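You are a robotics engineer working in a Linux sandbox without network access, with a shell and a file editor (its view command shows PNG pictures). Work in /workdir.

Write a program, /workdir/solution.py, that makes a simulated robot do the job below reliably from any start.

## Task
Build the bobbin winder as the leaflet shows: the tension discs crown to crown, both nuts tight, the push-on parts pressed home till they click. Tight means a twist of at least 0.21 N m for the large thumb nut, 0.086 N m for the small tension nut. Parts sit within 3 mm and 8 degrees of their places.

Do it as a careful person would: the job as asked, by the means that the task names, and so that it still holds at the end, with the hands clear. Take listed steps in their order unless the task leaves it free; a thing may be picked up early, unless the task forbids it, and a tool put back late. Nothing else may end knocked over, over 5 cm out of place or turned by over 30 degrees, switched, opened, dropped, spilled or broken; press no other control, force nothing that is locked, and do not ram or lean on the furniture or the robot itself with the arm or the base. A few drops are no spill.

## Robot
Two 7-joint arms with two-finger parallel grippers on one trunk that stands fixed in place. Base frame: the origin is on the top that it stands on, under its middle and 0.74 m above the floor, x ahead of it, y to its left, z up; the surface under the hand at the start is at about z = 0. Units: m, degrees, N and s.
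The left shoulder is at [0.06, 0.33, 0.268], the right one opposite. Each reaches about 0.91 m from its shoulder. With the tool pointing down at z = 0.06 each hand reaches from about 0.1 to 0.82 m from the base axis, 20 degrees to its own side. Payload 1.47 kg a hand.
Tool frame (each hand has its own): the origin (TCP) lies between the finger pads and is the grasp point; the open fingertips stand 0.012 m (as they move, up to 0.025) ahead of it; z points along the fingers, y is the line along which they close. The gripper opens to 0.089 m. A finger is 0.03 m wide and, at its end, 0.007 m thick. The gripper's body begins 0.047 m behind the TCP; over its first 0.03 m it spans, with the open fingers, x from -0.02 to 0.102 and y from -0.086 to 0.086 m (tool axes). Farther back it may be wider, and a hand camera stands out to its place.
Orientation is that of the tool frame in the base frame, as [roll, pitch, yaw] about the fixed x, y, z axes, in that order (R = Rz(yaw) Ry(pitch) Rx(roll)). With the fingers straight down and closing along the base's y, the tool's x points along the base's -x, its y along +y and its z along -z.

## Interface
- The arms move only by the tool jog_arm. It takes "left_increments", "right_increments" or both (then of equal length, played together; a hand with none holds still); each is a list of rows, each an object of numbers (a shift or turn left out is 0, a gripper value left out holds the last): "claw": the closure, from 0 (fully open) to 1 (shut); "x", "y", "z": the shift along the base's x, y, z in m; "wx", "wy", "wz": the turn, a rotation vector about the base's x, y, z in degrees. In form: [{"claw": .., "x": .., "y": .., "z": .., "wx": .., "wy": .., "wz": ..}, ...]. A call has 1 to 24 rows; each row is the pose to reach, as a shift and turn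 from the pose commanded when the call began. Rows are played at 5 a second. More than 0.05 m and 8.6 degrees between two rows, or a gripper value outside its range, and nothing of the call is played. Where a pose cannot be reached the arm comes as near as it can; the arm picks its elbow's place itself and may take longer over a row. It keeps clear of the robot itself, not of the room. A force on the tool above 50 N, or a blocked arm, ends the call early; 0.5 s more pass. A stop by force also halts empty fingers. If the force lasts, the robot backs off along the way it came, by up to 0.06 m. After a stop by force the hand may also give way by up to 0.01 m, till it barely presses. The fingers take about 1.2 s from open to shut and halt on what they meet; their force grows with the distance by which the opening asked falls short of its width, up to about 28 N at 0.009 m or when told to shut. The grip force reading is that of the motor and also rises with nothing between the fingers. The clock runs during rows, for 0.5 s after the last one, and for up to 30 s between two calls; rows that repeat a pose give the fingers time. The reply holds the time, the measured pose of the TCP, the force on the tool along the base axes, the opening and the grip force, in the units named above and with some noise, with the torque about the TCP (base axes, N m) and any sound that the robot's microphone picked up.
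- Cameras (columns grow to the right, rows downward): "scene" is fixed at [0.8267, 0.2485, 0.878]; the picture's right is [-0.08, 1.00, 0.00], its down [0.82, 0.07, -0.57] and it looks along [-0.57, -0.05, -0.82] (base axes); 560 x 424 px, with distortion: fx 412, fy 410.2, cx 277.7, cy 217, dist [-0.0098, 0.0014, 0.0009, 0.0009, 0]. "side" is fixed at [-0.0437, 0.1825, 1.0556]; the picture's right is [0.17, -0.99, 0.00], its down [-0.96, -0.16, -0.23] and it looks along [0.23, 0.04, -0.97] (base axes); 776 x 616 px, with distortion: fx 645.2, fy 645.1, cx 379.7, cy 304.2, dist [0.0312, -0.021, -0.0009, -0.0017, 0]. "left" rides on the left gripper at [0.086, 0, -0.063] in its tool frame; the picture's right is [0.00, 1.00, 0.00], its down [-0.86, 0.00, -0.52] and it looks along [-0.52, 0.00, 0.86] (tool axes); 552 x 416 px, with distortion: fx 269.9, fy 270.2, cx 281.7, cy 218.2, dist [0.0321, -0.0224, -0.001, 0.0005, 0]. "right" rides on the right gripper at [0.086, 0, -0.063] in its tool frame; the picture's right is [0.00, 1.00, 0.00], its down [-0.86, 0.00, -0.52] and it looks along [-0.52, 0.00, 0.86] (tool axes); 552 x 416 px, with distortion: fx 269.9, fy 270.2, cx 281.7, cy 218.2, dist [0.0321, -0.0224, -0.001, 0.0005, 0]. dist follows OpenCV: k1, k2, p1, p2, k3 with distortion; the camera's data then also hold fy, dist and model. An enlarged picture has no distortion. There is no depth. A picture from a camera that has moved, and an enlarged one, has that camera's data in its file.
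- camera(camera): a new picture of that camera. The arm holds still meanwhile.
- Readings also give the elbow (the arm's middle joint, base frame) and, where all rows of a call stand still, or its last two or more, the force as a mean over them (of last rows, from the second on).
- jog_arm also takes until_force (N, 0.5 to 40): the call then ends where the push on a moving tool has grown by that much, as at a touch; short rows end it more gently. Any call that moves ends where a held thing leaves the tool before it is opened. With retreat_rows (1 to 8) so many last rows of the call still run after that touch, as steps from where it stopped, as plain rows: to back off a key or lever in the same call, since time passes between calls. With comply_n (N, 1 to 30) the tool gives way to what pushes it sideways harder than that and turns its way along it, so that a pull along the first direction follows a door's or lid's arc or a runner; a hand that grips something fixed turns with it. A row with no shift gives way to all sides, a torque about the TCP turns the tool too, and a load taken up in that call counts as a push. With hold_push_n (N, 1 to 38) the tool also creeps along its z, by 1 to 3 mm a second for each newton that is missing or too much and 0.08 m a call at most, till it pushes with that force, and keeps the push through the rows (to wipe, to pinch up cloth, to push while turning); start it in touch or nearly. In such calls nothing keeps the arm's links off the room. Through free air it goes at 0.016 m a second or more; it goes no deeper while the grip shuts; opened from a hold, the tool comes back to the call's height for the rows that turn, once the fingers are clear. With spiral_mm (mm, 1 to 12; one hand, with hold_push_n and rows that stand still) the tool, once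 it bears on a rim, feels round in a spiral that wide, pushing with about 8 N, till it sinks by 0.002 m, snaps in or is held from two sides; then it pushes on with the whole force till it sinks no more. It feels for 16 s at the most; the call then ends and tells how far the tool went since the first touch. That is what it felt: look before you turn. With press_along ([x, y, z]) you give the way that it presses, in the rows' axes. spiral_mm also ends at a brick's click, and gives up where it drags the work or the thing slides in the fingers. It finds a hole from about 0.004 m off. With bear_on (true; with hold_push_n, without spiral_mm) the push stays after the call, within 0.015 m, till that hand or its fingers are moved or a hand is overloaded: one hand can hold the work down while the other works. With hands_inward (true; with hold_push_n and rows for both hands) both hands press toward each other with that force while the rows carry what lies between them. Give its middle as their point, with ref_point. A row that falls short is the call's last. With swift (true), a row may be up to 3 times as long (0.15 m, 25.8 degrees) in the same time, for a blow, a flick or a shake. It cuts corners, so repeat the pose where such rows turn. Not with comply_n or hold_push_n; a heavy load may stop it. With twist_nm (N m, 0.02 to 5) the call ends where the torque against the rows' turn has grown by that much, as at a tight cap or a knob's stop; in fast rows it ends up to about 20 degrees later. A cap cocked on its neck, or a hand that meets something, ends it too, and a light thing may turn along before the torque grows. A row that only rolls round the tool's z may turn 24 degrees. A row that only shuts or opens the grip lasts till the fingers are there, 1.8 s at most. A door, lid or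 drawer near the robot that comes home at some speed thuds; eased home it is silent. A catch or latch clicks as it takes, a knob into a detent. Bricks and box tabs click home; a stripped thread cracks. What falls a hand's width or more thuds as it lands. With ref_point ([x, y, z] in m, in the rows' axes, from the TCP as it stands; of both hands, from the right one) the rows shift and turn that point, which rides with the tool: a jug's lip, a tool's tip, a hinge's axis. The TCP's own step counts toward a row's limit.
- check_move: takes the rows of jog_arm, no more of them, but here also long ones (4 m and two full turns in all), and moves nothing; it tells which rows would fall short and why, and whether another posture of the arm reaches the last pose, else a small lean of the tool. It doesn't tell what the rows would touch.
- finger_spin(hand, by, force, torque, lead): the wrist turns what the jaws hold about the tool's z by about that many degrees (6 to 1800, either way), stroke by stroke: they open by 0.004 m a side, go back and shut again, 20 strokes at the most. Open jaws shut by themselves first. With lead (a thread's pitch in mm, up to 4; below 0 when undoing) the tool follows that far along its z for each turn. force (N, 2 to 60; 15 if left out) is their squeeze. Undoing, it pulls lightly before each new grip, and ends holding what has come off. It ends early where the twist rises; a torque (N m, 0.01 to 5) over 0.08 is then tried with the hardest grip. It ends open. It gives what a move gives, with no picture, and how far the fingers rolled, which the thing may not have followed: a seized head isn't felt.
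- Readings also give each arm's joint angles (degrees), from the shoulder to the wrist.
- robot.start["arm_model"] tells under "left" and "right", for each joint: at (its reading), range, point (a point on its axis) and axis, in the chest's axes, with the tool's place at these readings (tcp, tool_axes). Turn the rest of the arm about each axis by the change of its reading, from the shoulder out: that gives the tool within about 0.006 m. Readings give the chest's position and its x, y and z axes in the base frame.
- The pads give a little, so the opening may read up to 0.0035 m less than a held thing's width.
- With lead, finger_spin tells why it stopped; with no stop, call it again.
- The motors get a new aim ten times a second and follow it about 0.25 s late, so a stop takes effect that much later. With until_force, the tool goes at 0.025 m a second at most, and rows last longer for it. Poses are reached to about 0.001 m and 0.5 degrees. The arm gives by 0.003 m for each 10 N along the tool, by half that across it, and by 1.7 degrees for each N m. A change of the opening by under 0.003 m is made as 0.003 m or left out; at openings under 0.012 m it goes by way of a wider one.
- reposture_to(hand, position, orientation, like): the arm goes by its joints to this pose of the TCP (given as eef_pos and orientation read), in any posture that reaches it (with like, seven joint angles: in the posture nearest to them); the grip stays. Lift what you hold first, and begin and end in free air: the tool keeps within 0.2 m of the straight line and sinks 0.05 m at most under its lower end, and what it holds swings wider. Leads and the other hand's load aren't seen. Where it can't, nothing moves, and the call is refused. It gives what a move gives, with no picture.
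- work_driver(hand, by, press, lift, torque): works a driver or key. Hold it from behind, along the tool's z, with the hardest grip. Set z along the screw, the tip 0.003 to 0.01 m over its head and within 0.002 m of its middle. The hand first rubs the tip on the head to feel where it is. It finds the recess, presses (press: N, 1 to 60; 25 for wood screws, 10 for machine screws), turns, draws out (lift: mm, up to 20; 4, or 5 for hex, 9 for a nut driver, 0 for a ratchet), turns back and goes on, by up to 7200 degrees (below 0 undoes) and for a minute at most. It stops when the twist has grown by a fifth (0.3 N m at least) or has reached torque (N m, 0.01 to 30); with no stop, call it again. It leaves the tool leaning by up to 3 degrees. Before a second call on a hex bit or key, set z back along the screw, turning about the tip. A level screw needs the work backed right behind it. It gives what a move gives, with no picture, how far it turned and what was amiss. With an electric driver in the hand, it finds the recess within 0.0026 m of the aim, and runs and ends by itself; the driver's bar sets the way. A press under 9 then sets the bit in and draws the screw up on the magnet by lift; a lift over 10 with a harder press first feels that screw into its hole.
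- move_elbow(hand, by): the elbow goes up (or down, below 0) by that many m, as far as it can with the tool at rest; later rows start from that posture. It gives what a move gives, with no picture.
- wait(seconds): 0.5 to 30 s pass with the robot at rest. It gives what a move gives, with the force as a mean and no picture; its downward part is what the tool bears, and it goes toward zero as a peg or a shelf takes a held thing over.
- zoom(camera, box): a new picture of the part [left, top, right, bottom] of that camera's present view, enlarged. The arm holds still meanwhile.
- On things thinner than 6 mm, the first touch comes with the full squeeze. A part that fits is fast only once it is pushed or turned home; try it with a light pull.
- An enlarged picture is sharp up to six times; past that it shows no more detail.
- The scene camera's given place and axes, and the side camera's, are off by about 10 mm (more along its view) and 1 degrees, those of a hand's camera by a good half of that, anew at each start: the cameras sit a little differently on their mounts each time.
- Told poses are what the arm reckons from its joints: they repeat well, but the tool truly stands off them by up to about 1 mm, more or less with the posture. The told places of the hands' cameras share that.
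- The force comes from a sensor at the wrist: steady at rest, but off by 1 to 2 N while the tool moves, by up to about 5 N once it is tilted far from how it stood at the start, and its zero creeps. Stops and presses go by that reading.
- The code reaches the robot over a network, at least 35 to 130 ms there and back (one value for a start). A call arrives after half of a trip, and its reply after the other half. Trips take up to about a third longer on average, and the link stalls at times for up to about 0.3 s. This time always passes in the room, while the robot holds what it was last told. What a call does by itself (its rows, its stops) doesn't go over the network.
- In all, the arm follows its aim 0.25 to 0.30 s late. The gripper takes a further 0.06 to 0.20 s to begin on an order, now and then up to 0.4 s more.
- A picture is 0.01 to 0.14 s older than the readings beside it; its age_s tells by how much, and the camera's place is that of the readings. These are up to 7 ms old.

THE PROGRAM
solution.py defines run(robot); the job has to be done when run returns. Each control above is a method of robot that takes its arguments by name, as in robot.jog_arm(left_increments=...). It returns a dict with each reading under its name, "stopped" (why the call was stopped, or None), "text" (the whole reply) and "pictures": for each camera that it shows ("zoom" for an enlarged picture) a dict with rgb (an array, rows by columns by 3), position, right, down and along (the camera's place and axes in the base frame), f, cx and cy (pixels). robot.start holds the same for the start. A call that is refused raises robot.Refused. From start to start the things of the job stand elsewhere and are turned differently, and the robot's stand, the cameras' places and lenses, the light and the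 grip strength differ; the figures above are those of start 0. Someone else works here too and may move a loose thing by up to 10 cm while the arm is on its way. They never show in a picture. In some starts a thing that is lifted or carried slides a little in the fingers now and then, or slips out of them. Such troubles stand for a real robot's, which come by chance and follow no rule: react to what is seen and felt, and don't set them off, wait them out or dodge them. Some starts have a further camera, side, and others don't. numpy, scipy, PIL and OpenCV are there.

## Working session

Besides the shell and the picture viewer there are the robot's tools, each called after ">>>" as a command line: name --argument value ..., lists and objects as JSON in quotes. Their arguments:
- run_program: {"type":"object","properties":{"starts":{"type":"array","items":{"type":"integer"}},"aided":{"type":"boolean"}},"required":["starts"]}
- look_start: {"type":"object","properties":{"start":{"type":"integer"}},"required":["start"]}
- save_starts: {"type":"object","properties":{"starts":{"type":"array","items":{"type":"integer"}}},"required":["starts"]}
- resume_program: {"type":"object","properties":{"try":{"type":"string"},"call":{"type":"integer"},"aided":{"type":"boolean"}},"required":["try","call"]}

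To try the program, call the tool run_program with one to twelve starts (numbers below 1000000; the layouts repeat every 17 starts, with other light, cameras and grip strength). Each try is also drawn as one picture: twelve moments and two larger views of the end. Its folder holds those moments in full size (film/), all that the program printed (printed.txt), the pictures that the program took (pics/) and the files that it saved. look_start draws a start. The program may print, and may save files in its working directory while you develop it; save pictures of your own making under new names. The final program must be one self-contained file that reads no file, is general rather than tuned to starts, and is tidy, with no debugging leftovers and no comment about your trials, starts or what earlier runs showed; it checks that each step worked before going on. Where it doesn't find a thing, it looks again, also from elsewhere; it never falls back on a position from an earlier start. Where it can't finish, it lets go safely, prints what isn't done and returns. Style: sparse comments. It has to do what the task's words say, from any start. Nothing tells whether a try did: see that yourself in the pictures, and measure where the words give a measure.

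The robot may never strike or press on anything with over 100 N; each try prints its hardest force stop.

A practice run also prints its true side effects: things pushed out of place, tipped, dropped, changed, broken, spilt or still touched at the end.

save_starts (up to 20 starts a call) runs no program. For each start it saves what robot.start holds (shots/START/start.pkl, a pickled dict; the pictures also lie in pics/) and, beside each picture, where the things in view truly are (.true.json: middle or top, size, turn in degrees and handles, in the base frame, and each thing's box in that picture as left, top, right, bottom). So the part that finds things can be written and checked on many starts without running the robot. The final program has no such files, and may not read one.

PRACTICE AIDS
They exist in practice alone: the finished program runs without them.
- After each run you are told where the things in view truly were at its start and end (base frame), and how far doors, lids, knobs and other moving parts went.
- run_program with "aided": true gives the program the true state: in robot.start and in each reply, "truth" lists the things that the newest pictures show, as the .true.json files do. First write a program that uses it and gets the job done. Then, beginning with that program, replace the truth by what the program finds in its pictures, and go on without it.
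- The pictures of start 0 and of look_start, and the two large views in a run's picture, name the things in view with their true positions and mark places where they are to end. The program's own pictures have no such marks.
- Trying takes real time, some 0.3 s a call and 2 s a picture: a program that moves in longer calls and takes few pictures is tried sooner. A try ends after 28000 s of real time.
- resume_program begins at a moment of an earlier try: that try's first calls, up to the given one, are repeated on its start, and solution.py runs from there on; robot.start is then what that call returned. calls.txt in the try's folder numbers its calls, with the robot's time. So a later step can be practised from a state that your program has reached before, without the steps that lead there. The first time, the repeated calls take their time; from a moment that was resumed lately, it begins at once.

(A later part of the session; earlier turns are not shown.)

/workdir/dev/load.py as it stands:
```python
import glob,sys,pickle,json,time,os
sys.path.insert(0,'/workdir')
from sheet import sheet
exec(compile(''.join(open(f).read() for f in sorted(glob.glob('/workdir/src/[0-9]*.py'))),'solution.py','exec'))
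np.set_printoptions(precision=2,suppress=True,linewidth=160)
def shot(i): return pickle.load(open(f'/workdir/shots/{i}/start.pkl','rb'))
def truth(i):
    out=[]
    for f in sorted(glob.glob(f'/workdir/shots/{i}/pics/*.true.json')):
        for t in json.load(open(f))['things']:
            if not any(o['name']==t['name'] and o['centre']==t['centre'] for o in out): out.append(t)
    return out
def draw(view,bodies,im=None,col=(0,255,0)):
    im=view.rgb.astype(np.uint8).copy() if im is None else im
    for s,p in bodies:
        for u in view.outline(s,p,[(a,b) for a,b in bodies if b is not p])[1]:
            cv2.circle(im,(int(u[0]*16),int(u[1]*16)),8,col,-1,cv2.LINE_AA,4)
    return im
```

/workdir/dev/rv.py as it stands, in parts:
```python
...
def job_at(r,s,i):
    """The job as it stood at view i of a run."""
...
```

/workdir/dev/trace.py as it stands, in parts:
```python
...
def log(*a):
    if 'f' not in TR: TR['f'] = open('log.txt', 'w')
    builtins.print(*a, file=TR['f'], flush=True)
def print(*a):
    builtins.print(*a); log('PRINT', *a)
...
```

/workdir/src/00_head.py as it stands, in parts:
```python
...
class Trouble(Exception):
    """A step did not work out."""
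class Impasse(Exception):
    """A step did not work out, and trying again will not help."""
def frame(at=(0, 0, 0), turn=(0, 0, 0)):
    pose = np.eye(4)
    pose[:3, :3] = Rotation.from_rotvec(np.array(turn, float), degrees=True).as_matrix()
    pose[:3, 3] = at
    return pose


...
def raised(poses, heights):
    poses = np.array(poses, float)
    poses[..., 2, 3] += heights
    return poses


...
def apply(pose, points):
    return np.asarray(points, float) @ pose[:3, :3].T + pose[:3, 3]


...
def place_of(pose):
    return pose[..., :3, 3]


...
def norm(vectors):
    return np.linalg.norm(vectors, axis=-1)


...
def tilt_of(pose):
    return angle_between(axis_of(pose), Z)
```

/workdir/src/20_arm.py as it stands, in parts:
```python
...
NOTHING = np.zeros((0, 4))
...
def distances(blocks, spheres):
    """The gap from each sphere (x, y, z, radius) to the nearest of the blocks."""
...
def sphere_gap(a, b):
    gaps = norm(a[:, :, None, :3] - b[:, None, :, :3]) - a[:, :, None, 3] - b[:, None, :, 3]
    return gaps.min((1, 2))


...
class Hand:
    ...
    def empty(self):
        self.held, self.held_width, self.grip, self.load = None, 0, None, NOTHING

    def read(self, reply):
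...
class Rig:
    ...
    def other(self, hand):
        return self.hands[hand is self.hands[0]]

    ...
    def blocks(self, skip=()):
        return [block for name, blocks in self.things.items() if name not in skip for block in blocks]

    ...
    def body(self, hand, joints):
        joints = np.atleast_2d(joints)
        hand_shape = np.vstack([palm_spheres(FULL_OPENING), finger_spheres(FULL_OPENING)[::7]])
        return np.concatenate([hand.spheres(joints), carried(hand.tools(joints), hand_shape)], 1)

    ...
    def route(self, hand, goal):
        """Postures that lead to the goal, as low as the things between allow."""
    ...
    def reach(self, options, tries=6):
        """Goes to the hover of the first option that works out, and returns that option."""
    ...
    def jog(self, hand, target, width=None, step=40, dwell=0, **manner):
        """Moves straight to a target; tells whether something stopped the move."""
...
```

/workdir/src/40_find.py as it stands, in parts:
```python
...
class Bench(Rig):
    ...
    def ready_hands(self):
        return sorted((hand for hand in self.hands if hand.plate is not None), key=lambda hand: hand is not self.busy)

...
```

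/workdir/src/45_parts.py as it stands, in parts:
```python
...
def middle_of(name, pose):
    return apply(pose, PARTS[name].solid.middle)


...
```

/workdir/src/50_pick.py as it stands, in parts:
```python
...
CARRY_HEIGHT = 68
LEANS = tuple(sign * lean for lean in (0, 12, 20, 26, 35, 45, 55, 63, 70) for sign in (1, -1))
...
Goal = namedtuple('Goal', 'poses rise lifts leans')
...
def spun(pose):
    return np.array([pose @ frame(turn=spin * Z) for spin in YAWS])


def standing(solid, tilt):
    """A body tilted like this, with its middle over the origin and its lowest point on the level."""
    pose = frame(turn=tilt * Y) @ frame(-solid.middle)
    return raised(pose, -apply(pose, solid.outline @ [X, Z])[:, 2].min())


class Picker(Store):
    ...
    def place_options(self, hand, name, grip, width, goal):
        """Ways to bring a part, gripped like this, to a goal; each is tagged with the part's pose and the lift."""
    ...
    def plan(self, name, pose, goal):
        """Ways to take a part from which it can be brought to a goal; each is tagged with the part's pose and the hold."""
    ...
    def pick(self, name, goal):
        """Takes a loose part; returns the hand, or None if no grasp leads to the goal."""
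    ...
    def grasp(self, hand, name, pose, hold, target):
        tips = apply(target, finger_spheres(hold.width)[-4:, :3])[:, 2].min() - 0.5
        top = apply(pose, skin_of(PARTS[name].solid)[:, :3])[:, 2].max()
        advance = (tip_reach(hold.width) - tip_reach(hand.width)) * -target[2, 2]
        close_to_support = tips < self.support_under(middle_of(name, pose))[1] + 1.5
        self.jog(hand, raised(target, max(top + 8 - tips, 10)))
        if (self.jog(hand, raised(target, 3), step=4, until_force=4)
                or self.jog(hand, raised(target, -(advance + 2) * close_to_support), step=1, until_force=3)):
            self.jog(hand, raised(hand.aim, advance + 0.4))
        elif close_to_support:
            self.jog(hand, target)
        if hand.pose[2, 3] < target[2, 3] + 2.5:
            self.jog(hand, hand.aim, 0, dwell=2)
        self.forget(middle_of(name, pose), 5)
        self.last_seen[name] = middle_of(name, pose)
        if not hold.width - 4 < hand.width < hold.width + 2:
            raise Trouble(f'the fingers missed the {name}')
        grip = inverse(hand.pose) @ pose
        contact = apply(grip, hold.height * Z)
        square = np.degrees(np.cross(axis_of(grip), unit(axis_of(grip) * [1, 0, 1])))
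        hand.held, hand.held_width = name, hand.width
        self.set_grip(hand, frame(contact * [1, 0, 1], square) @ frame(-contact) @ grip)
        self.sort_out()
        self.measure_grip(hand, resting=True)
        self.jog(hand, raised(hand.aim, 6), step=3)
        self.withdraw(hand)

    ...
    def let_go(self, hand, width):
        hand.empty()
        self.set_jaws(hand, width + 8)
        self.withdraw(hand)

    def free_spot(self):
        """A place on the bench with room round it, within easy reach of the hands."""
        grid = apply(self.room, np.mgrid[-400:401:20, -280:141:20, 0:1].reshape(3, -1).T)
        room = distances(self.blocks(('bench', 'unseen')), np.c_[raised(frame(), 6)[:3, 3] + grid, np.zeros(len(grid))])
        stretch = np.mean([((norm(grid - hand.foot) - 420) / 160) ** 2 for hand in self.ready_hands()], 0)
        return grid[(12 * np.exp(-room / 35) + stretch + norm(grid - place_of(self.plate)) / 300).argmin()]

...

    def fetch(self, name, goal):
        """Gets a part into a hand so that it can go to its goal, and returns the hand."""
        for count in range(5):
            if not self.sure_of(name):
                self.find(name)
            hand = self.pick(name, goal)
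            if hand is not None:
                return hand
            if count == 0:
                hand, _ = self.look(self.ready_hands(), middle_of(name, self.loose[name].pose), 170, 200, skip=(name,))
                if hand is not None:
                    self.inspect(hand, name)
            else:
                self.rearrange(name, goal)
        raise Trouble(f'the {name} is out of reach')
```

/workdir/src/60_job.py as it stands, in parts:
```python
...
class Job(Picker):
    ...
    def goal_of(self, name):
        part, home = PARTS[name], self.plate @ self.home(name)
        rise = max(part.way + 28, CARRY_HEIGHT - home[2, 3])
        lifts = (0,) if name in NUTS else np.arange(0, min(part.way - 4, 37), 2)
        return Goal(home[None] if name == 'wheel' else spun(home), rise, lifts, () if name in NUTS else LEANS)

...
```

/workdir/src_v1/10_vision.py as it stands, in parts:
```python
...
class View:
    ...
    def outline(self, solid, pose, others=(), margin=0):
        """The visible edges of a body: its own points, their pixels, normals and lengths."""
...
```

```bash
cd /workdir; cat src/60_job*; cat dev/trace.py
```

```text
# ---------------------------------------------------------------- building

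def common_shift(view, bodies, hiding):
    """How far from their reckoned places the picture shows these bodies, all together."""
    x = fit(lambda x: [(view, solid, moved(pose, x)) for solid, pose in bodies], np.zeros(3), [1, 1, 0.4],
            [2, 1.2, 0.7, 0.5], hiding)
    #L log('   common shift', x)
    return x


class Job(Picker):
    """Puts the parts on, one after the other."""

    def __init__(self, robot):
        super().__init__(robot)
        self.fast, self.misses, self.turns = set(), 0, 0

    def host_of(self, name):
        """The body that a part goes onto, with its pose on the plate."""
        host = PARTS[name].host
        if host == 'crank pin':
            return CRANK_PIN, crank_of(self.built['wheel'])
        return (FIXTURES[host], on_plate(np.eye(4), host)) if host in FIXTURES else (PARTS[host].solid, self.built[host])

    def home(self, name):
        """A part's place on the plate."""
        return self.host_of(name)[1] @ frame(PARTS[name].seat * Z)

    def assembly(self, hand):
        parts = [body for name, pose in self.built.items() for body in bodies_of(name, hand.plate @ pose)]
        return plate_bodies(hand.plate)[1:] + parts

    def goal_of(self, name):
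        part, home = PARTS[name], self.plate @ self.home(name)
        rise = max(part.way + 28, CARRY_HEIGHT - home[2, 3])
        lifts = (0,) if name in NUTS else np.arange(0, min(part.way - 4, 37), 2)
        return Goal(home[None] if name == 'wheel' else spun(home), rise, lifts, () if name in NUTS else LEANS)

    def measure_home(self, hand, name):
        """Sees where the part in the hand has to go: by its host, or else by all that stands round it."""
        part, home, (solid, host) = PARTS[name], hand.plate @ self.home(name), self.host_of(name)
        host, tip = hand.plate @ host, apply(home, (part.way - 6 * (solid is not HOLE)) * Z)
        view = self.zoom(hand, tip, 34)
        held = bodies_of(name, view.tool @ hand.grip)
        others = [body for body in self.assembly(hand) if not np.allclose(body[1], host)] + held

        def host_at(x):
            if part.host == 'spool pin':
                return shifted(host, np.r_[0, 0, 0, np.degrees([-x[1], x[0], 0]) / solid.height])
            return moved(host, (*x, 0))

        def merit(x, slack=0.25):
            return view.support(solid, host_at(x), others, slack)[0] - 0.03 * norm(x)

        starts = sorted(np.mgrid[-3:3.1, -3:3.1].reshape(2, -1).T, key=lambda x: -merit(x, 0.7))
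        x = max((fit(lambda x: [(view, solid, host_at(x))], start, [1.5, 1.5], [1.2, 0.7, 0.4, 0.3], others)
                 for start in starts[:4]), key=merit)
        share, length = view.support(solid, host_at(x), others)
        #L log('HOME', name, x, '%.2f %.0f' % (share, length))
        if share > 0.45 and length > 15:
            return host_at(x) @ inverse(host) @ home
        return moved(home, common_shift(self.zoom(hand, tip, 140), self.assembly(hand), held))

    def tool_for(self, hand, pose):
        """The tool's pose that brings the held part to a pose with the least turn."""
        now = hand.aim @ hand.grip
        if hand.held != 'wheel':
            pose = frame(place_of(pose), np.degrees(np.cross(axis_of(now), axis_of(pose)))) @ moved(now, -place_of(now))
        return pose @ inverse(hand.grip)

    def carry(self, hand, name):
        """Brings the held part over its host; returns how far above its seat the fingers have to let it go."""
        for _ in range(3):
            option = self.reach(self.place_options(hand, name, hand.grip, hand.held_width, self.goal_of(name)))
            if option is None:
                break
            if not self.measure_grip(hand):
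                return option.tag[1]
        self.set_down(hand, map(self.bench_goal, self.rests(name)))
        raise Trouble(f'the {name} cannot be put on as it was held')

    def put_on(self, hand, name):
        lift, way, snaps = self.carry(hand, name), PARTS[name].way, self.snaps
        aside = apply(frame(turn=137 * self.misses * Z), 1.1 * bool(self.misses) * X)
        home = moved(self.measure_home(hand, name), aside)
        target = self.tool_for(hand, home)

        def limit(height):
            if name in (*NUTS, 'knob'):
                return 7
            return 15 if height > way - 1.2 else 38 if name in PUSH_ON and not lift else 30 if height > 1.5 else 5

        floor = way - 4 if name in NUTS else lift if lift else -14 if name == 'spool pin' else -2.5
        self.jog(hand, moved(target, (way + 6) * axis_of(home)))
        height = self.ease(hand, target, home, floor, limit, 3, way - 3)
        #L log('EASED', name, 'h %.2f' % height, 'way', way, 'lift', lift, 'snaps', self.snaps - snaps)
        if height > way - (0.7 if name in NUTS else 3):
            self.misses += 1
            raise Trouble(f'the {name} would not go on')
        self.built[name] = self.home(name)
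        if self.snaps > snaps:
            self.fast.add(name)
        if name in NUTS:
            self.screw_down(hand, name)
        self.let_go(hand, hand.width)
        self.sort_out()

    def screw_down(self, hand, name):
        """Spins a nut down its thread, then turns it on with the hardest grip while feeling the twist."""
        pitch, least = NUTS[name]
        hand.empty()
        for _ in range(5):
            reply = self.call('finger_spin', hand=hand.side, by=1800, force=15, torque=1.3 * least, lead=pitch)
            hand.aim = hand.pose
            if reply['stopped'] or hand.pose[2, 3] < self.tool_height(hand, name, 0) - 3:
                break
        if not self.can_jog(hand, hand.aim @ frame(turn=45 * Z)):
            self.jog(hand, hand.aim @ frame(turn=-45 * Z))
        self.call('wait', seconds=1)
        rest, twists = hand.torque[2], [0]
        self.jog(hand, hand.aim, 0, dwell=2)
        while len(twists) < 20 and max(twists) < 1.45 * least:
            self.jog(hand, hand.aim @ frame(turn=2.2 * Z), dwell=2)
            twists.append(hand.torque[2] - rest)
        #L log('TWISTS', name, np.array(twists), 'over seat %.1f' % (hand.pose[2, 3] - self.tool_height(hand, name, 0)))
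        if max(twists) > 1.2 * least:
            self.fast.add(name)

    def tool_height(self, hand, name, gap):
        """The height of a hand that holds a part from above, this far over its seat."""
        hold = PARTS[name].holds[0]
        return (hand.plate @ self.home(name))[2, 3] + gap + hold.height - hold.depth + tip_reach(hold.width)

    def stand_over(self, name, tips, width, rise, yaws=YAWS):
        """Brings a hand over a part on its host; returns it and its pose with the fingertips that far above the seat."""
        options = []
        for hand in self.ready_hands():
            at = apply(hand.plate @ self.home(name), tips * Z) + tip_reach(width) * Z
            options += self.options(hand, [moved(downward(yaw), at) for yaw in yaws], width, rise, hand is not self.busy,
                                    near=(name, PARTS[name].host), held=('unseen',))
        option = self.reach(sorted(options, key=lambda option: option.cost))
        if option is None:
            raise Trouble(f'no hand gets over the {name}')
        self.set_jaws(option.hand, width)
        return option.hand, option.pose

    def press(self, name, gap):
        """Presses a part home from above with the fingertips."""
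        solid, snaps = PARTS[name].solid, self.snaps
        bore = solid.outline[:, 0].min()
        hand, target = self.stand_over(name, solid.height, bore + min(bore + 2, solid.radius - 2) if bore else 0, gap + 45)
        self.jog(hand, raised(target, gap + 7))
        tips = frame(apply(target, tip_reach(hand.width) * Z))
        height = self.ease(hand, target, tips, -6, lambda height: 40 if name in PUSH_ON else 30 if height > 1.5 else 8, 0, gap + 2)
        #L log('PRESSED', name, 'h %.2f' % height, 'snaps', self.snaps - snaps)
        if self.snaps > snaps:
            self.fast.add(name)
        self.withdraw(hand)
        self.set_jaws(hand, 2 * solid.radius + 10)

    def screw_again(self, name, gap):
        hold = PARTS[name].holds[0]
        hand, target = self.stand_over(name, gap + hold.height - hold.depth, hold.width + 8, 45)
        if self.jog(hand, target, step=4, until_force=4):
            raise Trouble(f'the fingers do not get round the {name}')
        self.screw_down(hand, name)
        self.let_go(hand, hand.width)

    def seen_on_host(self, hand, view, name):
        """The pose on its host that suits a picture of the part best, as a change from its place, and how well."""
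        part, home = PARTS[name], hand.plate @ self.home(name)
        others = [(solid, pose) for solid, pose in self.assembly(hand) if solid is not part.solid]
        shift = common_shift(view, others, [(part.solid, home)])
        home, others = moved(home, shift), [(solid, moved(pose, shift)) for solid, pose in others]

        def share(x, slack=0.6):
            return view.support(part.solid, shifted(home, np.array(x, float)), others, slack)[0]

        def fitted(starts):
            x = fit(lambda x: [(view, part.solid, shifted(home, x))], max(starts, key=share), [0.4, 0.4, 1, 3, 3, 1],
                    [1.2, 0.7, 0.4], others)
            return x, share(x, 0.25)

        tilts = np.arange(-6, 6.1, 1.2) if name == 'spool pin' else [0]
        x, score = fitted([(0, 0, z, a, b, 0) for z in (0, 1) for a in tilts for b in tilts])
        if score < 0.6:
            tilts = (-12, 0, 12) if part.solid.height < part.solid.radius else [0]
            higher = fitted([(*z * axis_of(home), a, b, 0) for z in np.arange(1, part.way + 2)
                             for a in tilts for b in tilts])
            x, score = higher if higher[1] > score + 0.12 else (x, score)
        #L log('CHECK', name, x, '%.2f' % score)
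        return x, score

    def check_seat(self, name):
        """Sees how far a part stands above its seat, from other sides if need be."""
        part, hand, crowding = PARTS[name], self.busy, 0
        span, way = 22 + 1.1 * size_of(name), part.way
        middle = middle_of(name, self.plate @ self.home(name))
        near = norm((place_of(hand.pose) - middle)[:2]) < 40 and hand.pose[2, 3] < middle[2] + 150
        for count in range(0 if near else 1, 4):
            if count == 0:
                view = self.zoom(hand, middle, span)
            else:
                hand, view = self.look(self.ready_hands(), middle + way / 2 * Z, 150 + way, span + way,
                                       yaw_costs=crowding, skip=(name, part.host))
                if view is None:
                    break
            crowding = crowding + 5 * np.cos(np.radians(YAWS - heading(view.eye - middle)) / 2) ** 4
            x, score = self.seen_on_host(hand, view, name)
            if score > 0.5:
                if name == 'spool pin':
                    self.built[name] = inverse(hand.plate) @ shifted(hand.plate @ self.home(name), x * [0, 0, 0, 1, 1, 0])
                return x[2]
        del self.built[name]
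        self.fast.discard(name)
        self.last_seen[name] = middle
        self.sort_out()
        raise Trouble(f'the {name} is not in its place')

    def secure(self, name):
        """Tells whether a part is home and fast, and works at it if it is not."""
        gap = self.check_seat(name)
        if gap > (2.5 if name in self.fast else 1.5) or name in (*PUSH_ON, *NUTS) and name not in self.fast:
            (self.screw_again if name in NUTS else self.press)(name, gap)
        elif name == 'knob' and abs(heading(self.built['wheel'][:, 0])) > 2.5 + self.turns / 2:
            self.turn_wheel()
        else:
            return True
        return False

    def find_crank(self):
        """Sees how the wheel stands, by its crank pin or by the knob on that."""
        centre = apply(self.plate @ self.built['wheel'], 20 * Z)
        toward = heading(self.plate[:3, :3] @ self.built['wheel'][:3, 0])
        hand, view = self.look(self.ready_hands(), centre, 200, 140, skip=('axle', *self.built),
                               yaw_costs=self.random.uniform(0, 1.5, len(YAWS)) - np.cos(np.radians(YAWS - toward)))
        if view is None:
            raise Trouble('the wheel cannot be seen')
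        wheel = hand.plate @ self.built['wheel']
        others = [body for body in self.assembly(hand) if body[0] not in (WHEEL, CRANK_PIN, KNOB)]
        wheel = shifted(wheel, fit(lambda x: [(view, WHEEL, shifted(wheel, x))], np.zeros(6), [1, 1, 0.5, 2, 2, 0.1],
                                   [2.5, 1.5, 0.7, 0.4], others))
        bare, capped = find_on_crank(view, wheel, CRANK_PIN), find_on_crank(view, wheel, KNOB, (0, 3, 6, 9, 12))
        score, wheel = max(bare, capped, key=lambda found: found[0])
        #L log('WHEEL', place_of(inverse(hand.plate) @ wheel), 'tilt %.1f bare %.2f capped %.2f angle %.1f' % (tilt_of(wheel), bare[0], capped[0], heading((inverse(hand.plate) @ wheel)[:, 0])))
        if score > 10:
            self.built['wheel'] = moved(inverse(hand.plate), -common_shift(view, others, [(WHEEL, wheel)]) @ hand.plate[:3, :3]) @ wheel
            if capped[0] > bare[0]:
                self.built['knob'] = self.home('knob')
                self.forget(middle_of('knob', self.pose_of('knob')), 14)
        self.sort_out()

    def turn_wheel(self):
        """Leads the knob between the open jaws toward the spindle, where the leaflet shows it."""
        self.turns += 1
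        angle, slack = heading(self.built['wheel'][:, 0]), 3
        yaws = heading(self.plate[:, 0]) + angle + np.array([0, 180])
        hand, target = self.stand_over('knob', 25, 2 * (KNOB.radius + slack), 35, yaws)
        axle = place_of(hand.plate @ self.built['wheel'])
        turn = -np.clip(angle, -40, 40) - np.sign(angle) * np.degrees(slack / CRANK_RADIUS)
        if not self.jog(hand, target, step=4, until_force=4):
            self.jog(hand, frame(axle, turn * Z) @ frame(-axle) @ target, step=3, dwell=1, until_force=25)
        self.let_go(hand, hand.width)

    def back_off(self, name):
        """Clears the hand after a mishap; a part that was lost over its host may have fallen onto it."""
        hand = self.busy
        if hand.held:
            return self.withdraw(hand)
        self.let_go(hand, max(hand.width, PARTS[name].holds[-1].width + 3))

    def build(self, name):
        """Keeps at a part till it is seen to be home."""
        self.misses, trouble = 0, f'the {name} does not come home'
        for _ in range(12):
            try:
                if name == 'knob' and not self.busy.held:
                    self.find_crank()
                if name in self.built:
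                    if self.secure(name):
                        return
                    continue
                if not self.busy.held:
                    self.fetch(name, self.goal_of(name))
                try:
                    self.put_on(self.busy, name)
                except Trouble:
                    if not self.busy.held and norm((self.last_seen[name] - place_of(self.plate @ self.home(name)))[:2]) < 25:
                        self.built[name] = self.home(name)
                    raise
            except Trouble as mishap:
                trouble = str(mishap)
                #L print('MISHAP', TR['t'], trouble)
                self.back_off(name)
        raise Impasse(trouble)

    def leave(self):
        """Puts down whatever is still held and takes the hands up."""
        for hand in self.hands:
            if hand.held:
                self.withdraw(hand)
                self.set_down(hand, map(self.bench_goal, self.rests(hand.held)))
        if self.built:
            self.look([self.busy], apply(self.plate, 30 * Z), 340, 260, skip=PARTS)


def run(robot):
    job, done = Job(robot), []
    #L TR['job'] = job
    try:
        job.survey()
        #L log('LOOSE', {n: round(g.score) for n, g in job.loose.items()})
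        for name in PARTS:
            #L TR['tag'] = name; log('=====', name, TR['t'], time.process_time())
            job.build(name)
            done.append(name)
        print('The bobbin winder is built.')
    except (Trouble, Impasse) as reason:
        print(f'Stopped: {reason}. Not done:', ', '.join(name for name in PARTS if name not in done))
    try:
        job.leave()
    except (Trouble, Impasse) as reason:
        print(f'The hands could not be cleared: {reason}.')


# ======== development trace (not part of the final program)
import pickle, time, os
np.set_printoptions(precision=2, suppress=True, linewidth=200)
TR = dict(n=0, views=[], t=0, truth={})
import builtins
def log(*a):
    if 'f' not in TR: TR['f'] = open('log.txt', 'w')
    builtins.print(*a, file=TR['f'], flush=True)
def print(*a):
    builtins.print(*a); log('PRINT', *a)
def _short(v):
    if isinstance(v, list) and v and isinstance(v[0], dict):
        return f"{len(v)}r:" + ' '.join(f"{k}={x * (1000 if k in 'xyz' else 1):.2f}" for k, x in v[-1].items() if abs(x) > 1e-5 or k == 'claw')
    if isinstance(v, list): return str(np.round(v, 3).tolist())
    return str(v)
def _call(self, control, **a):
    try:
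        r = _call0(self, control, **a)
    except Trouble as e:
        log('  REFUSED', control, {k: _short(v) for k, v in a.items()}, e); raise
    TR['t'] = r.get('t', TR['t']); TR['last'] = r; TR['n'] += 1
    if 'truth' in r: TR['truth'] = r['truth']
    side = a.get('hand') or a.get('camera') or ('left' if 'left_increments' in a else 'right')
    h = self.hands[side == 'right']
    if control in ('zoom', 'camera'):
        TR['pic'] = r['pictures'].get('zoom') or r['pictures'][side]
    else:
        extra = ''
        if control == 'wait': h = TR.get('hand', h)
        TR['hand'] = h
        if control == 'reposture_to': extra = 'dq %s' % np.abs(np.degrees(h.joints) - a['like']).max().round(); a = dict(hand=side, like=[round(x) for x in a['like']])
        lines = [l for l in r['text'].split('\n') if not l.startswith(('left_', 'right_', 'chest', 't:', 'truth', 'left joints', 'right joints', 'stopped'))]
        log(f"  [{TR['t']:.1f}] {control}", ' '.join(f'{k}:{_short(v)}' for k, v in a.items()), '->', place_of(h.pose).round(1), f'w{h.width:.1f}', 'F', h.force.round(1), extra, (r['stopped'] or '')[:90], '|', ' / '.join(lines)[:400])
    return r
_call0 = Rig.call; Rig.call = _call
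def _zoom(self, hand, point, span):
    v = _zoom0(self, hand, point, span); v.id = len(TR['views'])
    TR['views'].append(dict(pic=TR['pic'], call=TR['n'], mount=hand.mount.copy(), tool=hand.pose.copy(), width=hand.width, side=hand.side, point=np.array(point), span=span, truth=TR['truth'], t=TR['t'], tag=TR.get('tag'), fn=__import__('sys')._getframe(1).f_code.co_name, grip=hand.grip, held=hand.held, built=dict(getattr(self, 'built', {})), loose={n: g.pose for n, g in getattr(self, 'loose', {}).items()}))
    log(f'  view {v.id} {hand.side} at', np.round(point), span)
    return v
_zoom0 = Rig.zoom; Rig.zoom = _zoom
def truth_grip(hand):
    for t in TR['last'].get('truth', []):
        c = 1000 * np.array(t['centre'])
        m = apply(hand.pose @ hand.grip, PARTS[hand.held].solid.height / 2 * Z)
        if norm(c - m) < 12: log('   truth-est (tool axes)', t['name'], (c - m) @ hand.pose[:3, :3], t['tilt'], round(tilt_of(hand.pose @ hand.grip)))
_run0 = run
def run(robot):
    try:
        _run0(robot)
    finally:
        print('t', TR['t'], 'cpu', round(time.process_time())); dump(TR['job'])
def dump(job):
    st = {k: v for k, v in vars(job).items() if k in ('plate', 'room', 'board', 'leaflet', 'built', 'start_shape', 'fast', 'last_seen')}
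    st['things'] = {k: [tuple(b) for b in v] for k, v in job.things.items()}
    st['hands'] = {h.side: (h.mount, h.plate) for h in job.hands}
    pickle.dump(dict(views=TR['views'], state=st, start=job.robot.start, extra=TR.get('extra')), open('out.pkl', 'wb'))
```

```bash
cd /workdir; python3 - <<'EOF'
import re
p='src/50_pick.py'; s=open(p).read()
a=s.index("    def free_spot(self):"); b=s.index("    def fetch(self, name, goal):")
new='''    def free_spots(self):
        """A few places on the bench with room round them, within easy reach of the hands; the best first."""
        grid = apply(self.room, np.mgrid[-400:401:20, -280:141:20, 0:1].reshape(3, -1).T)
        room = distances(self.blocks(('bench', 'unseen')), np.c_[grid + 6 * Z, np.zeros(len(grid))])
        stretch = np.mean([((norm(grid - hand.foot) - 420) / 160) ** 2 for hand in self.ready_hands()], 0)
        costs, spots = 12 * np.exp(-room / 35) + stretch + norm(grid - place_of(self.plate)) / 300, []
        for _ in range(3):
            spots.append(grid[costs.argmin()])
            costs = costs + 20 * (norm(grid - spots[-1]) < 130)
        return spots

    def rests(self, name):
        """Poses in which a part may be let go on a free spot, grouped by tilt and spot, the more upright first."""
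        solid, spots = PARTS[name].solid, self.free_spots()
        tilts = [tilt_of(stance) for stance in solid.stances]
        if tilts[0] < 1:
            tipping = np.degrees(np.arctan2(solid.outline[solid.outline[:, 1] < 0.1, 0].max(), solid.middle[2]))
            tilts += [share * tipping for share in (0.4, 0.8) if tipping > 40]
        return [standing(solid, tilt, spot) for tilt in sorted(tilts) for spot in spots]

    def bench_goal(self, poses, lifts=(0, 2, 4)):
        return Goal(np.concatenate([spun(pose) for pose in poses]), CARRY_HEIGHT, lifts, LEANS)

    def set_down(self, hand, wished=()):
        """Puts the held part on the bench: as wished, or so that it rests, or back, or else just as it is held."""
        name = hand.held
        as_held = standing(PARTS[name].solid, tilt_of(hand.pose @ hand.grip), self.free_spots()[0])
        goals = [self.bench_goal(poses) for poses in (*wished, *self.rests(name), [hand.came_from])]
        for goal in goals + [self.bench_goal(as_held, range(0, 30, 3))]:
            option = self.reach(self.place_options(hand, name, hand.grip, hand.held_width, goal))
            if option is not None:
                self.jog(hand, raised(option.pose, 14))
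                self.jog(hand, raised(option.pose, -1.5 * (option.tag[1] == 0)), step=1.5, until_force=3)
                self.last_seen[name] = middle_of(name, hand.pose @ hand.grip)
                return self.let_go(hand, hand.width + 4)
        raise Impasse(f'the {name} can be neither put on nor put down')

    def rearrange(self, name, goal):
        """Moves a part to a free spot, more upright than it is or at least so that it can go to its goal."""
        tilt = tilt_of(self.loose[name].pose)
        tilt = min(tilt, 180 - tilt) if name in REVERSIBLE else tilt
        for poses in self.rests(name):
            if tilt_of(poses[0]) > tilt - 20:
                poses = [pose for pose in poses if tilt_of(pose) < tilt + 35 and self.plan(name, pose, goal)]
            hand = self.pick(name, self.bench_goal(poses)) if poses else None
            if hand is not None:
                #L log('REARRANGE', name, tilt, '->', tilt_of(poses[0]), place_of(poses[0]))
                return self.set_down(hand, [poses])
        raise Trouble(f'the {name} is out of reach')

'''
s=s[:a]+new+s[b:]
s=s.replace('''def standing(solid, tilt):
    """A body tilted like this, with its middle over the origin and its lowest point on the level."""
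    pose = frame(turn=tilt * Y) @ frame(-solid.middle)
    return raised(pose, -apply(pose, solid.outline @ [X, Z])[:, 2].min())
''','''def standing(solid, tilt, spot):
    """Poses of a body tilted like this, with its middle over a spot and its lowest point on the bench."""
    pose = frame(turn=tilt * Y) @ frame(-solid.middle)
    pose = raised(pose, -apply(pose, solid.outline @ [X, Z])[:, 2].min())
    return [frame(spot, yaw * Z) @ pose for yaw in YAWS[::3][:None if tilt > 1 else 1]]
''')
s=s.replace("hand.held, hand.held_width = name, hand.width\n","hand.held, hand.held_width, hand.came_from = name, hand.width, pose\n")
open(p,'w').write(s)
p='src/20_arm.py'; s=open(p).read()
s=s.replace("self.held, self.held_width, self.grip, self.load = None, 0, None, NOTHING","self.held, self.held_width, self.grip, self.came_from, self.load = None, 0, None, None, NOTHING")
open(p,'w').write(s)
p='src/60_job.py'; s=open(p).read()
s=s.replace("self.set_down(hand, map(self.bench_goal, self.rests(name)))","self.set_down(hand)")
s=s.replace("self.set_down(hand, map(self.bench_goal, self.rests(hand.held)))","self.set_down(hand)")
s=s.replace('''    except (Trouble, Impasse) as reason:
        print(f'Stopped: {reason}. Not done:', ', '.join(name for name in PARTS if name not in done))
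''','''    except Exception as reason:
        #L log('PRINT TRACE', __import__('traceback').format_exc())
        print(f'Stopped: {reason}. Not done:', ', '.join(name for name in PARTS if name not in done))
''')
open(p,'w').write(s)
EOF
./build.sh dev/trace.py; cat dev/t_x.py; cat dev/rv.py; cat dev/t_plan2.py
```

```text
2072 solution.py
from rv import *
o,j,h=job_at(18,2,123)
name='guide post'
print(j.free_spot(),h.grip)
for poses in j.rests(name):
    g=j.bench_goal(poses); op=j.place_options(h,name,h.grip,h.held_width,g)
    print(tilt_of(poses[0]),len(op),[(round(x.cost,1),np.degrees(x.joints).round().tolist()) for x in op[:5]])
    for x in op[:4]:
        postures = np.vstack([np.linspace(h.joints, x.joints, 6), x.low_joints]); ot=j.other(h)
        print('gap',sphere_gap(j.body(ot,ot.joints)[:,5:],j.body(h,postures).reshape(1,-1,4)),'route',j.route(h,x.joints) is not None)
print(np.degrees(j.other(h).joints),place_of(j.other(h).pose), j.room, j.leaflet)
from load import *
import glob
class Dummy:
    class Refused(Exception): pass
def loadrun(r):
    d=sorted(glob.glob(f'/workdir/runs/{int(r):03d}_*'))[0]
    o=pickle.load(open(d+'/out.pkl','rb')); o['dir']=d
    return o
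def mkview(o,i,final=True):
    e=o['views'][i]
    return View(e['pic'],o['state']['hands'][e['side']][0] if final else e['mount'],e['tool'],e['width'])
def mkjob(o,cls=None):
    r=Dummy(); r.start=o['start']; j=(cls or Bench)(r)
    for k,v in o['state'].items():
        if k=='things': j.things={n:[Block(*b) for b in bl] for n,bl in v.items()}
        elif k=='hands':
            for h in j.hands: h.mount,h.plate=v[h.side]
        else: setattr(j,k,v)
    return j
def loadrun2(r,s):
    d=f'/workdir/runs/{int(r):03d}_start{s}'; o=pickle.load(open(d+'/out.pkl','rb')); o['dir']=d; return o
SURVEY={s:(9 if s in (0,2,4,8) else 7 if s==3 else 10) for s in range(17)}
NAMES={'axle bush':'bush','drive wheel':'wheel','flat washer':'washer','bobbin spindle':'spindle','steel bobbin':'bobbin','tension disc':'disc','tension spring':'spring','felt pad':'felt','mint thread spool':'spool','large thumb nut':'large nut','crank knob':'knob','rubber tyre':'tyre','small tension nut':'small nut','guide post':'guide post','spool pin':'spool pin','spool stopper':'stopper'}
def tname(t):
    n=NAMES.get(t['name'],t['name'])
    return n if n!='disc' else 'lower disc' if t['tilt']<90 else 'upper disc'
def truths(o,upto=None):
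    T={}
    for e in o['views'][:upto]:
        for t in e['truth']: T[tname(t)]=t
    return T
import re
def job_at(r,s,i):
    """The job as it stood at view i of a run."""
    o=loadrun2(r,s); j=mkjob(o,Job); e=o['views'][i]
    j.built=dict(e['built']); j.sightings=[{n:Guess(50,1,p)} for n,p in e['loose'].items()]
    for line in open(o['dir']+'/log.txt'):
        if line.startswith(f'  view {i} '): break
        m=re.search(r'reposture_to hand:(\w+) like:(\[.*?\])',line)
        if m: j.hands[m[1]=='right'].joints=np.radians(eval(m[2]))
    for k,h in enumerate(j.hands):
        if 'joints' in e: h.joints=e['joints'][k]
        h.pose=h.aim=h.tools(h.joints[None])[0]
    h=j.busy=j.hands[e['side']=='right']; h.width=e['width']
    if e['held']: h.held,h.held_width=e['held'],e['width']; j.set_grip(h,e['grip'])
    j.sort_out()
    return o,j,h
from t_plan import *
s=int(sys.argv[1]); name=sys.argv[2]
j=truejob(s)
for n in PARTS:
    if n==name: break
    put(j,n)
pose=j.loose[name].pose; part=PARTS[name]; goal=j.goal_of(name)
print('pose',place_of(pose),axis_of(pose),'in room',apply(inverse(j.room),place_of(pose)),axis_of(inverse(j.room)@pose),'leaflet v',place_of(inverse(j.room)@j.leaflet[0]))
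def blocker(tool,width,skip):
    sp=carried(tool[None],np.vstack([finger_spheres(width),palm_spheres(width)]))
    d={n:distances(b,sp).min() for n,b in j.things.items() if n not in skip}
    n=min(d,key=d.get); return f'{n} {d[n]:.1f}'
near=(name,j.support_under(middle_of(name,pose))[0])
for hold in part.holds:
  tools,costs=j.grasps(name,pose,hold,goal.leans if len(sys.argv)<4 else ()); seen=set()
  for t,c in zip(tools,costs):
    grip=inverse(t)@pose; rel=tilt_of(grip)
    if rel<105 or c>9: continue
    key=tuple(np.round(np.r_[place_of(grip),20*grip[:3,2]]).astype(int).tolist())
    picks=[j.options(h,[t],hold.width+11,68,c,near,('unseen',))[:1] for h in j.hands]
    if (key,tuple(map(bool,picks))) in seen: continue
    seen.add((key,tuple(map(bool,picks))))
    print(key,'lean %.0f c%.1f'%(180-tilt_of(t),c),blocker(t,hold.width+11,(*near,'unseen')),[[round(p.cost,1) for p in q] for q in picks],'place',[[(round(o.cost,1),int(o.tag[1])) for o in j.place_options(h,name,grip,hold.width,goal)[:1]] for h in j.hands])
if len(sys.argv)>3:
  grip=inverse(tools[0])@pose
  for p in goal.poses[::2]:
    t=p@inverse(grip); r=[]
    for h in j.hands:
      for sw in (0,-.7,.7):
        q,ok=h.postures(t[None],sw); r.append((int(ok[0]),*np.round(j.arm_room(h,q,30))[:,0].astype(int).tolist()))
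    print(blocker(t,hold.width+7,(name,'unseen')),r)
```

```bash
cd /workdir/dev; cat > t_x.py <<'EOF'
from rv import *
import time
o,j,h=job_at(18,2,123)
name='guide post'
print(j.free_spots(),h.grip)
for poses in j.rests(name):
    g=j.bench_goal(poses); op=j.place_options(h,name,h.grip,h.held_width,g)
    print(tilt_of(poses[0]),len(op),[(round(x.cost,1),np.degrees(x.joints).round().tolist()) for x in op[:2]])
    for x in op[:3]:
        postures = np.vstack([np.linspace(h.joints, x.joints, 6), x.low_joints]); ot=j.other(h)
        t=time.time(); r=j.route(h,x.joints)
        print('gap',sphere_gap(j.body(ot,ot.joints)[:,5:],j.body(h,postures).reshape(1,-1,4)),'route',r is not None and len(r), round(time.time()-t,1))
op=j.place_options(h,name,h.grip,h.held_width,j.goal_of(name))
for x in op[:4]:
    t=time.time(); r=j.route(h,x.joints); print('home',round(x.cost,1),np.degrees(x.joints).round(),'route',r is not None and len(r), round(time.time()-t,1))
EOF
python3 t_x.py
```

```text
[array([-124.68,  115.6 ,    0.  ]), array([397.5 ,  37.31,   0.  ]), array([ 31.07, 127.49,   0.  ])] [[ 0.   0.  -1.  34.5]
 [-0.   1.   0.  -0. ]
 [ 1.   0.   0.  18.2]
 [ 0.   0.   0.   1. ]]
89.99999999999201 13 [(np.float64(4.2), [133.0, -24.0, -0.0, 165.0, 0.0, 39.0, 88.0]), (np.float64(4.3), [130.0, -26.0, -0.0, 167.0, 0.0, 40.0, -5.0])]
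gap [56.1] route 4 12.1
gap [56.1] route 4 9.5
gap [56.1] route 3 3.3
89.99999999999201 22 [(np.float64(3.5), [41.0, 6.0, -0.0, 135.0, 0.0, 40.0, -5.0]), (np.float64(3.5), [42.0, 6.0, -0.0, 134.0, 0.0, 40.0, 42.0])]
gap [37.56] route 3 0.1
gap [36.18] route 3 0.1
gap [36.92] route 2 0.6
89.99999999999201 0 []
179.99999999999696 0 []
179.99999999999696 0 []
179.99999999999696 0 []
```

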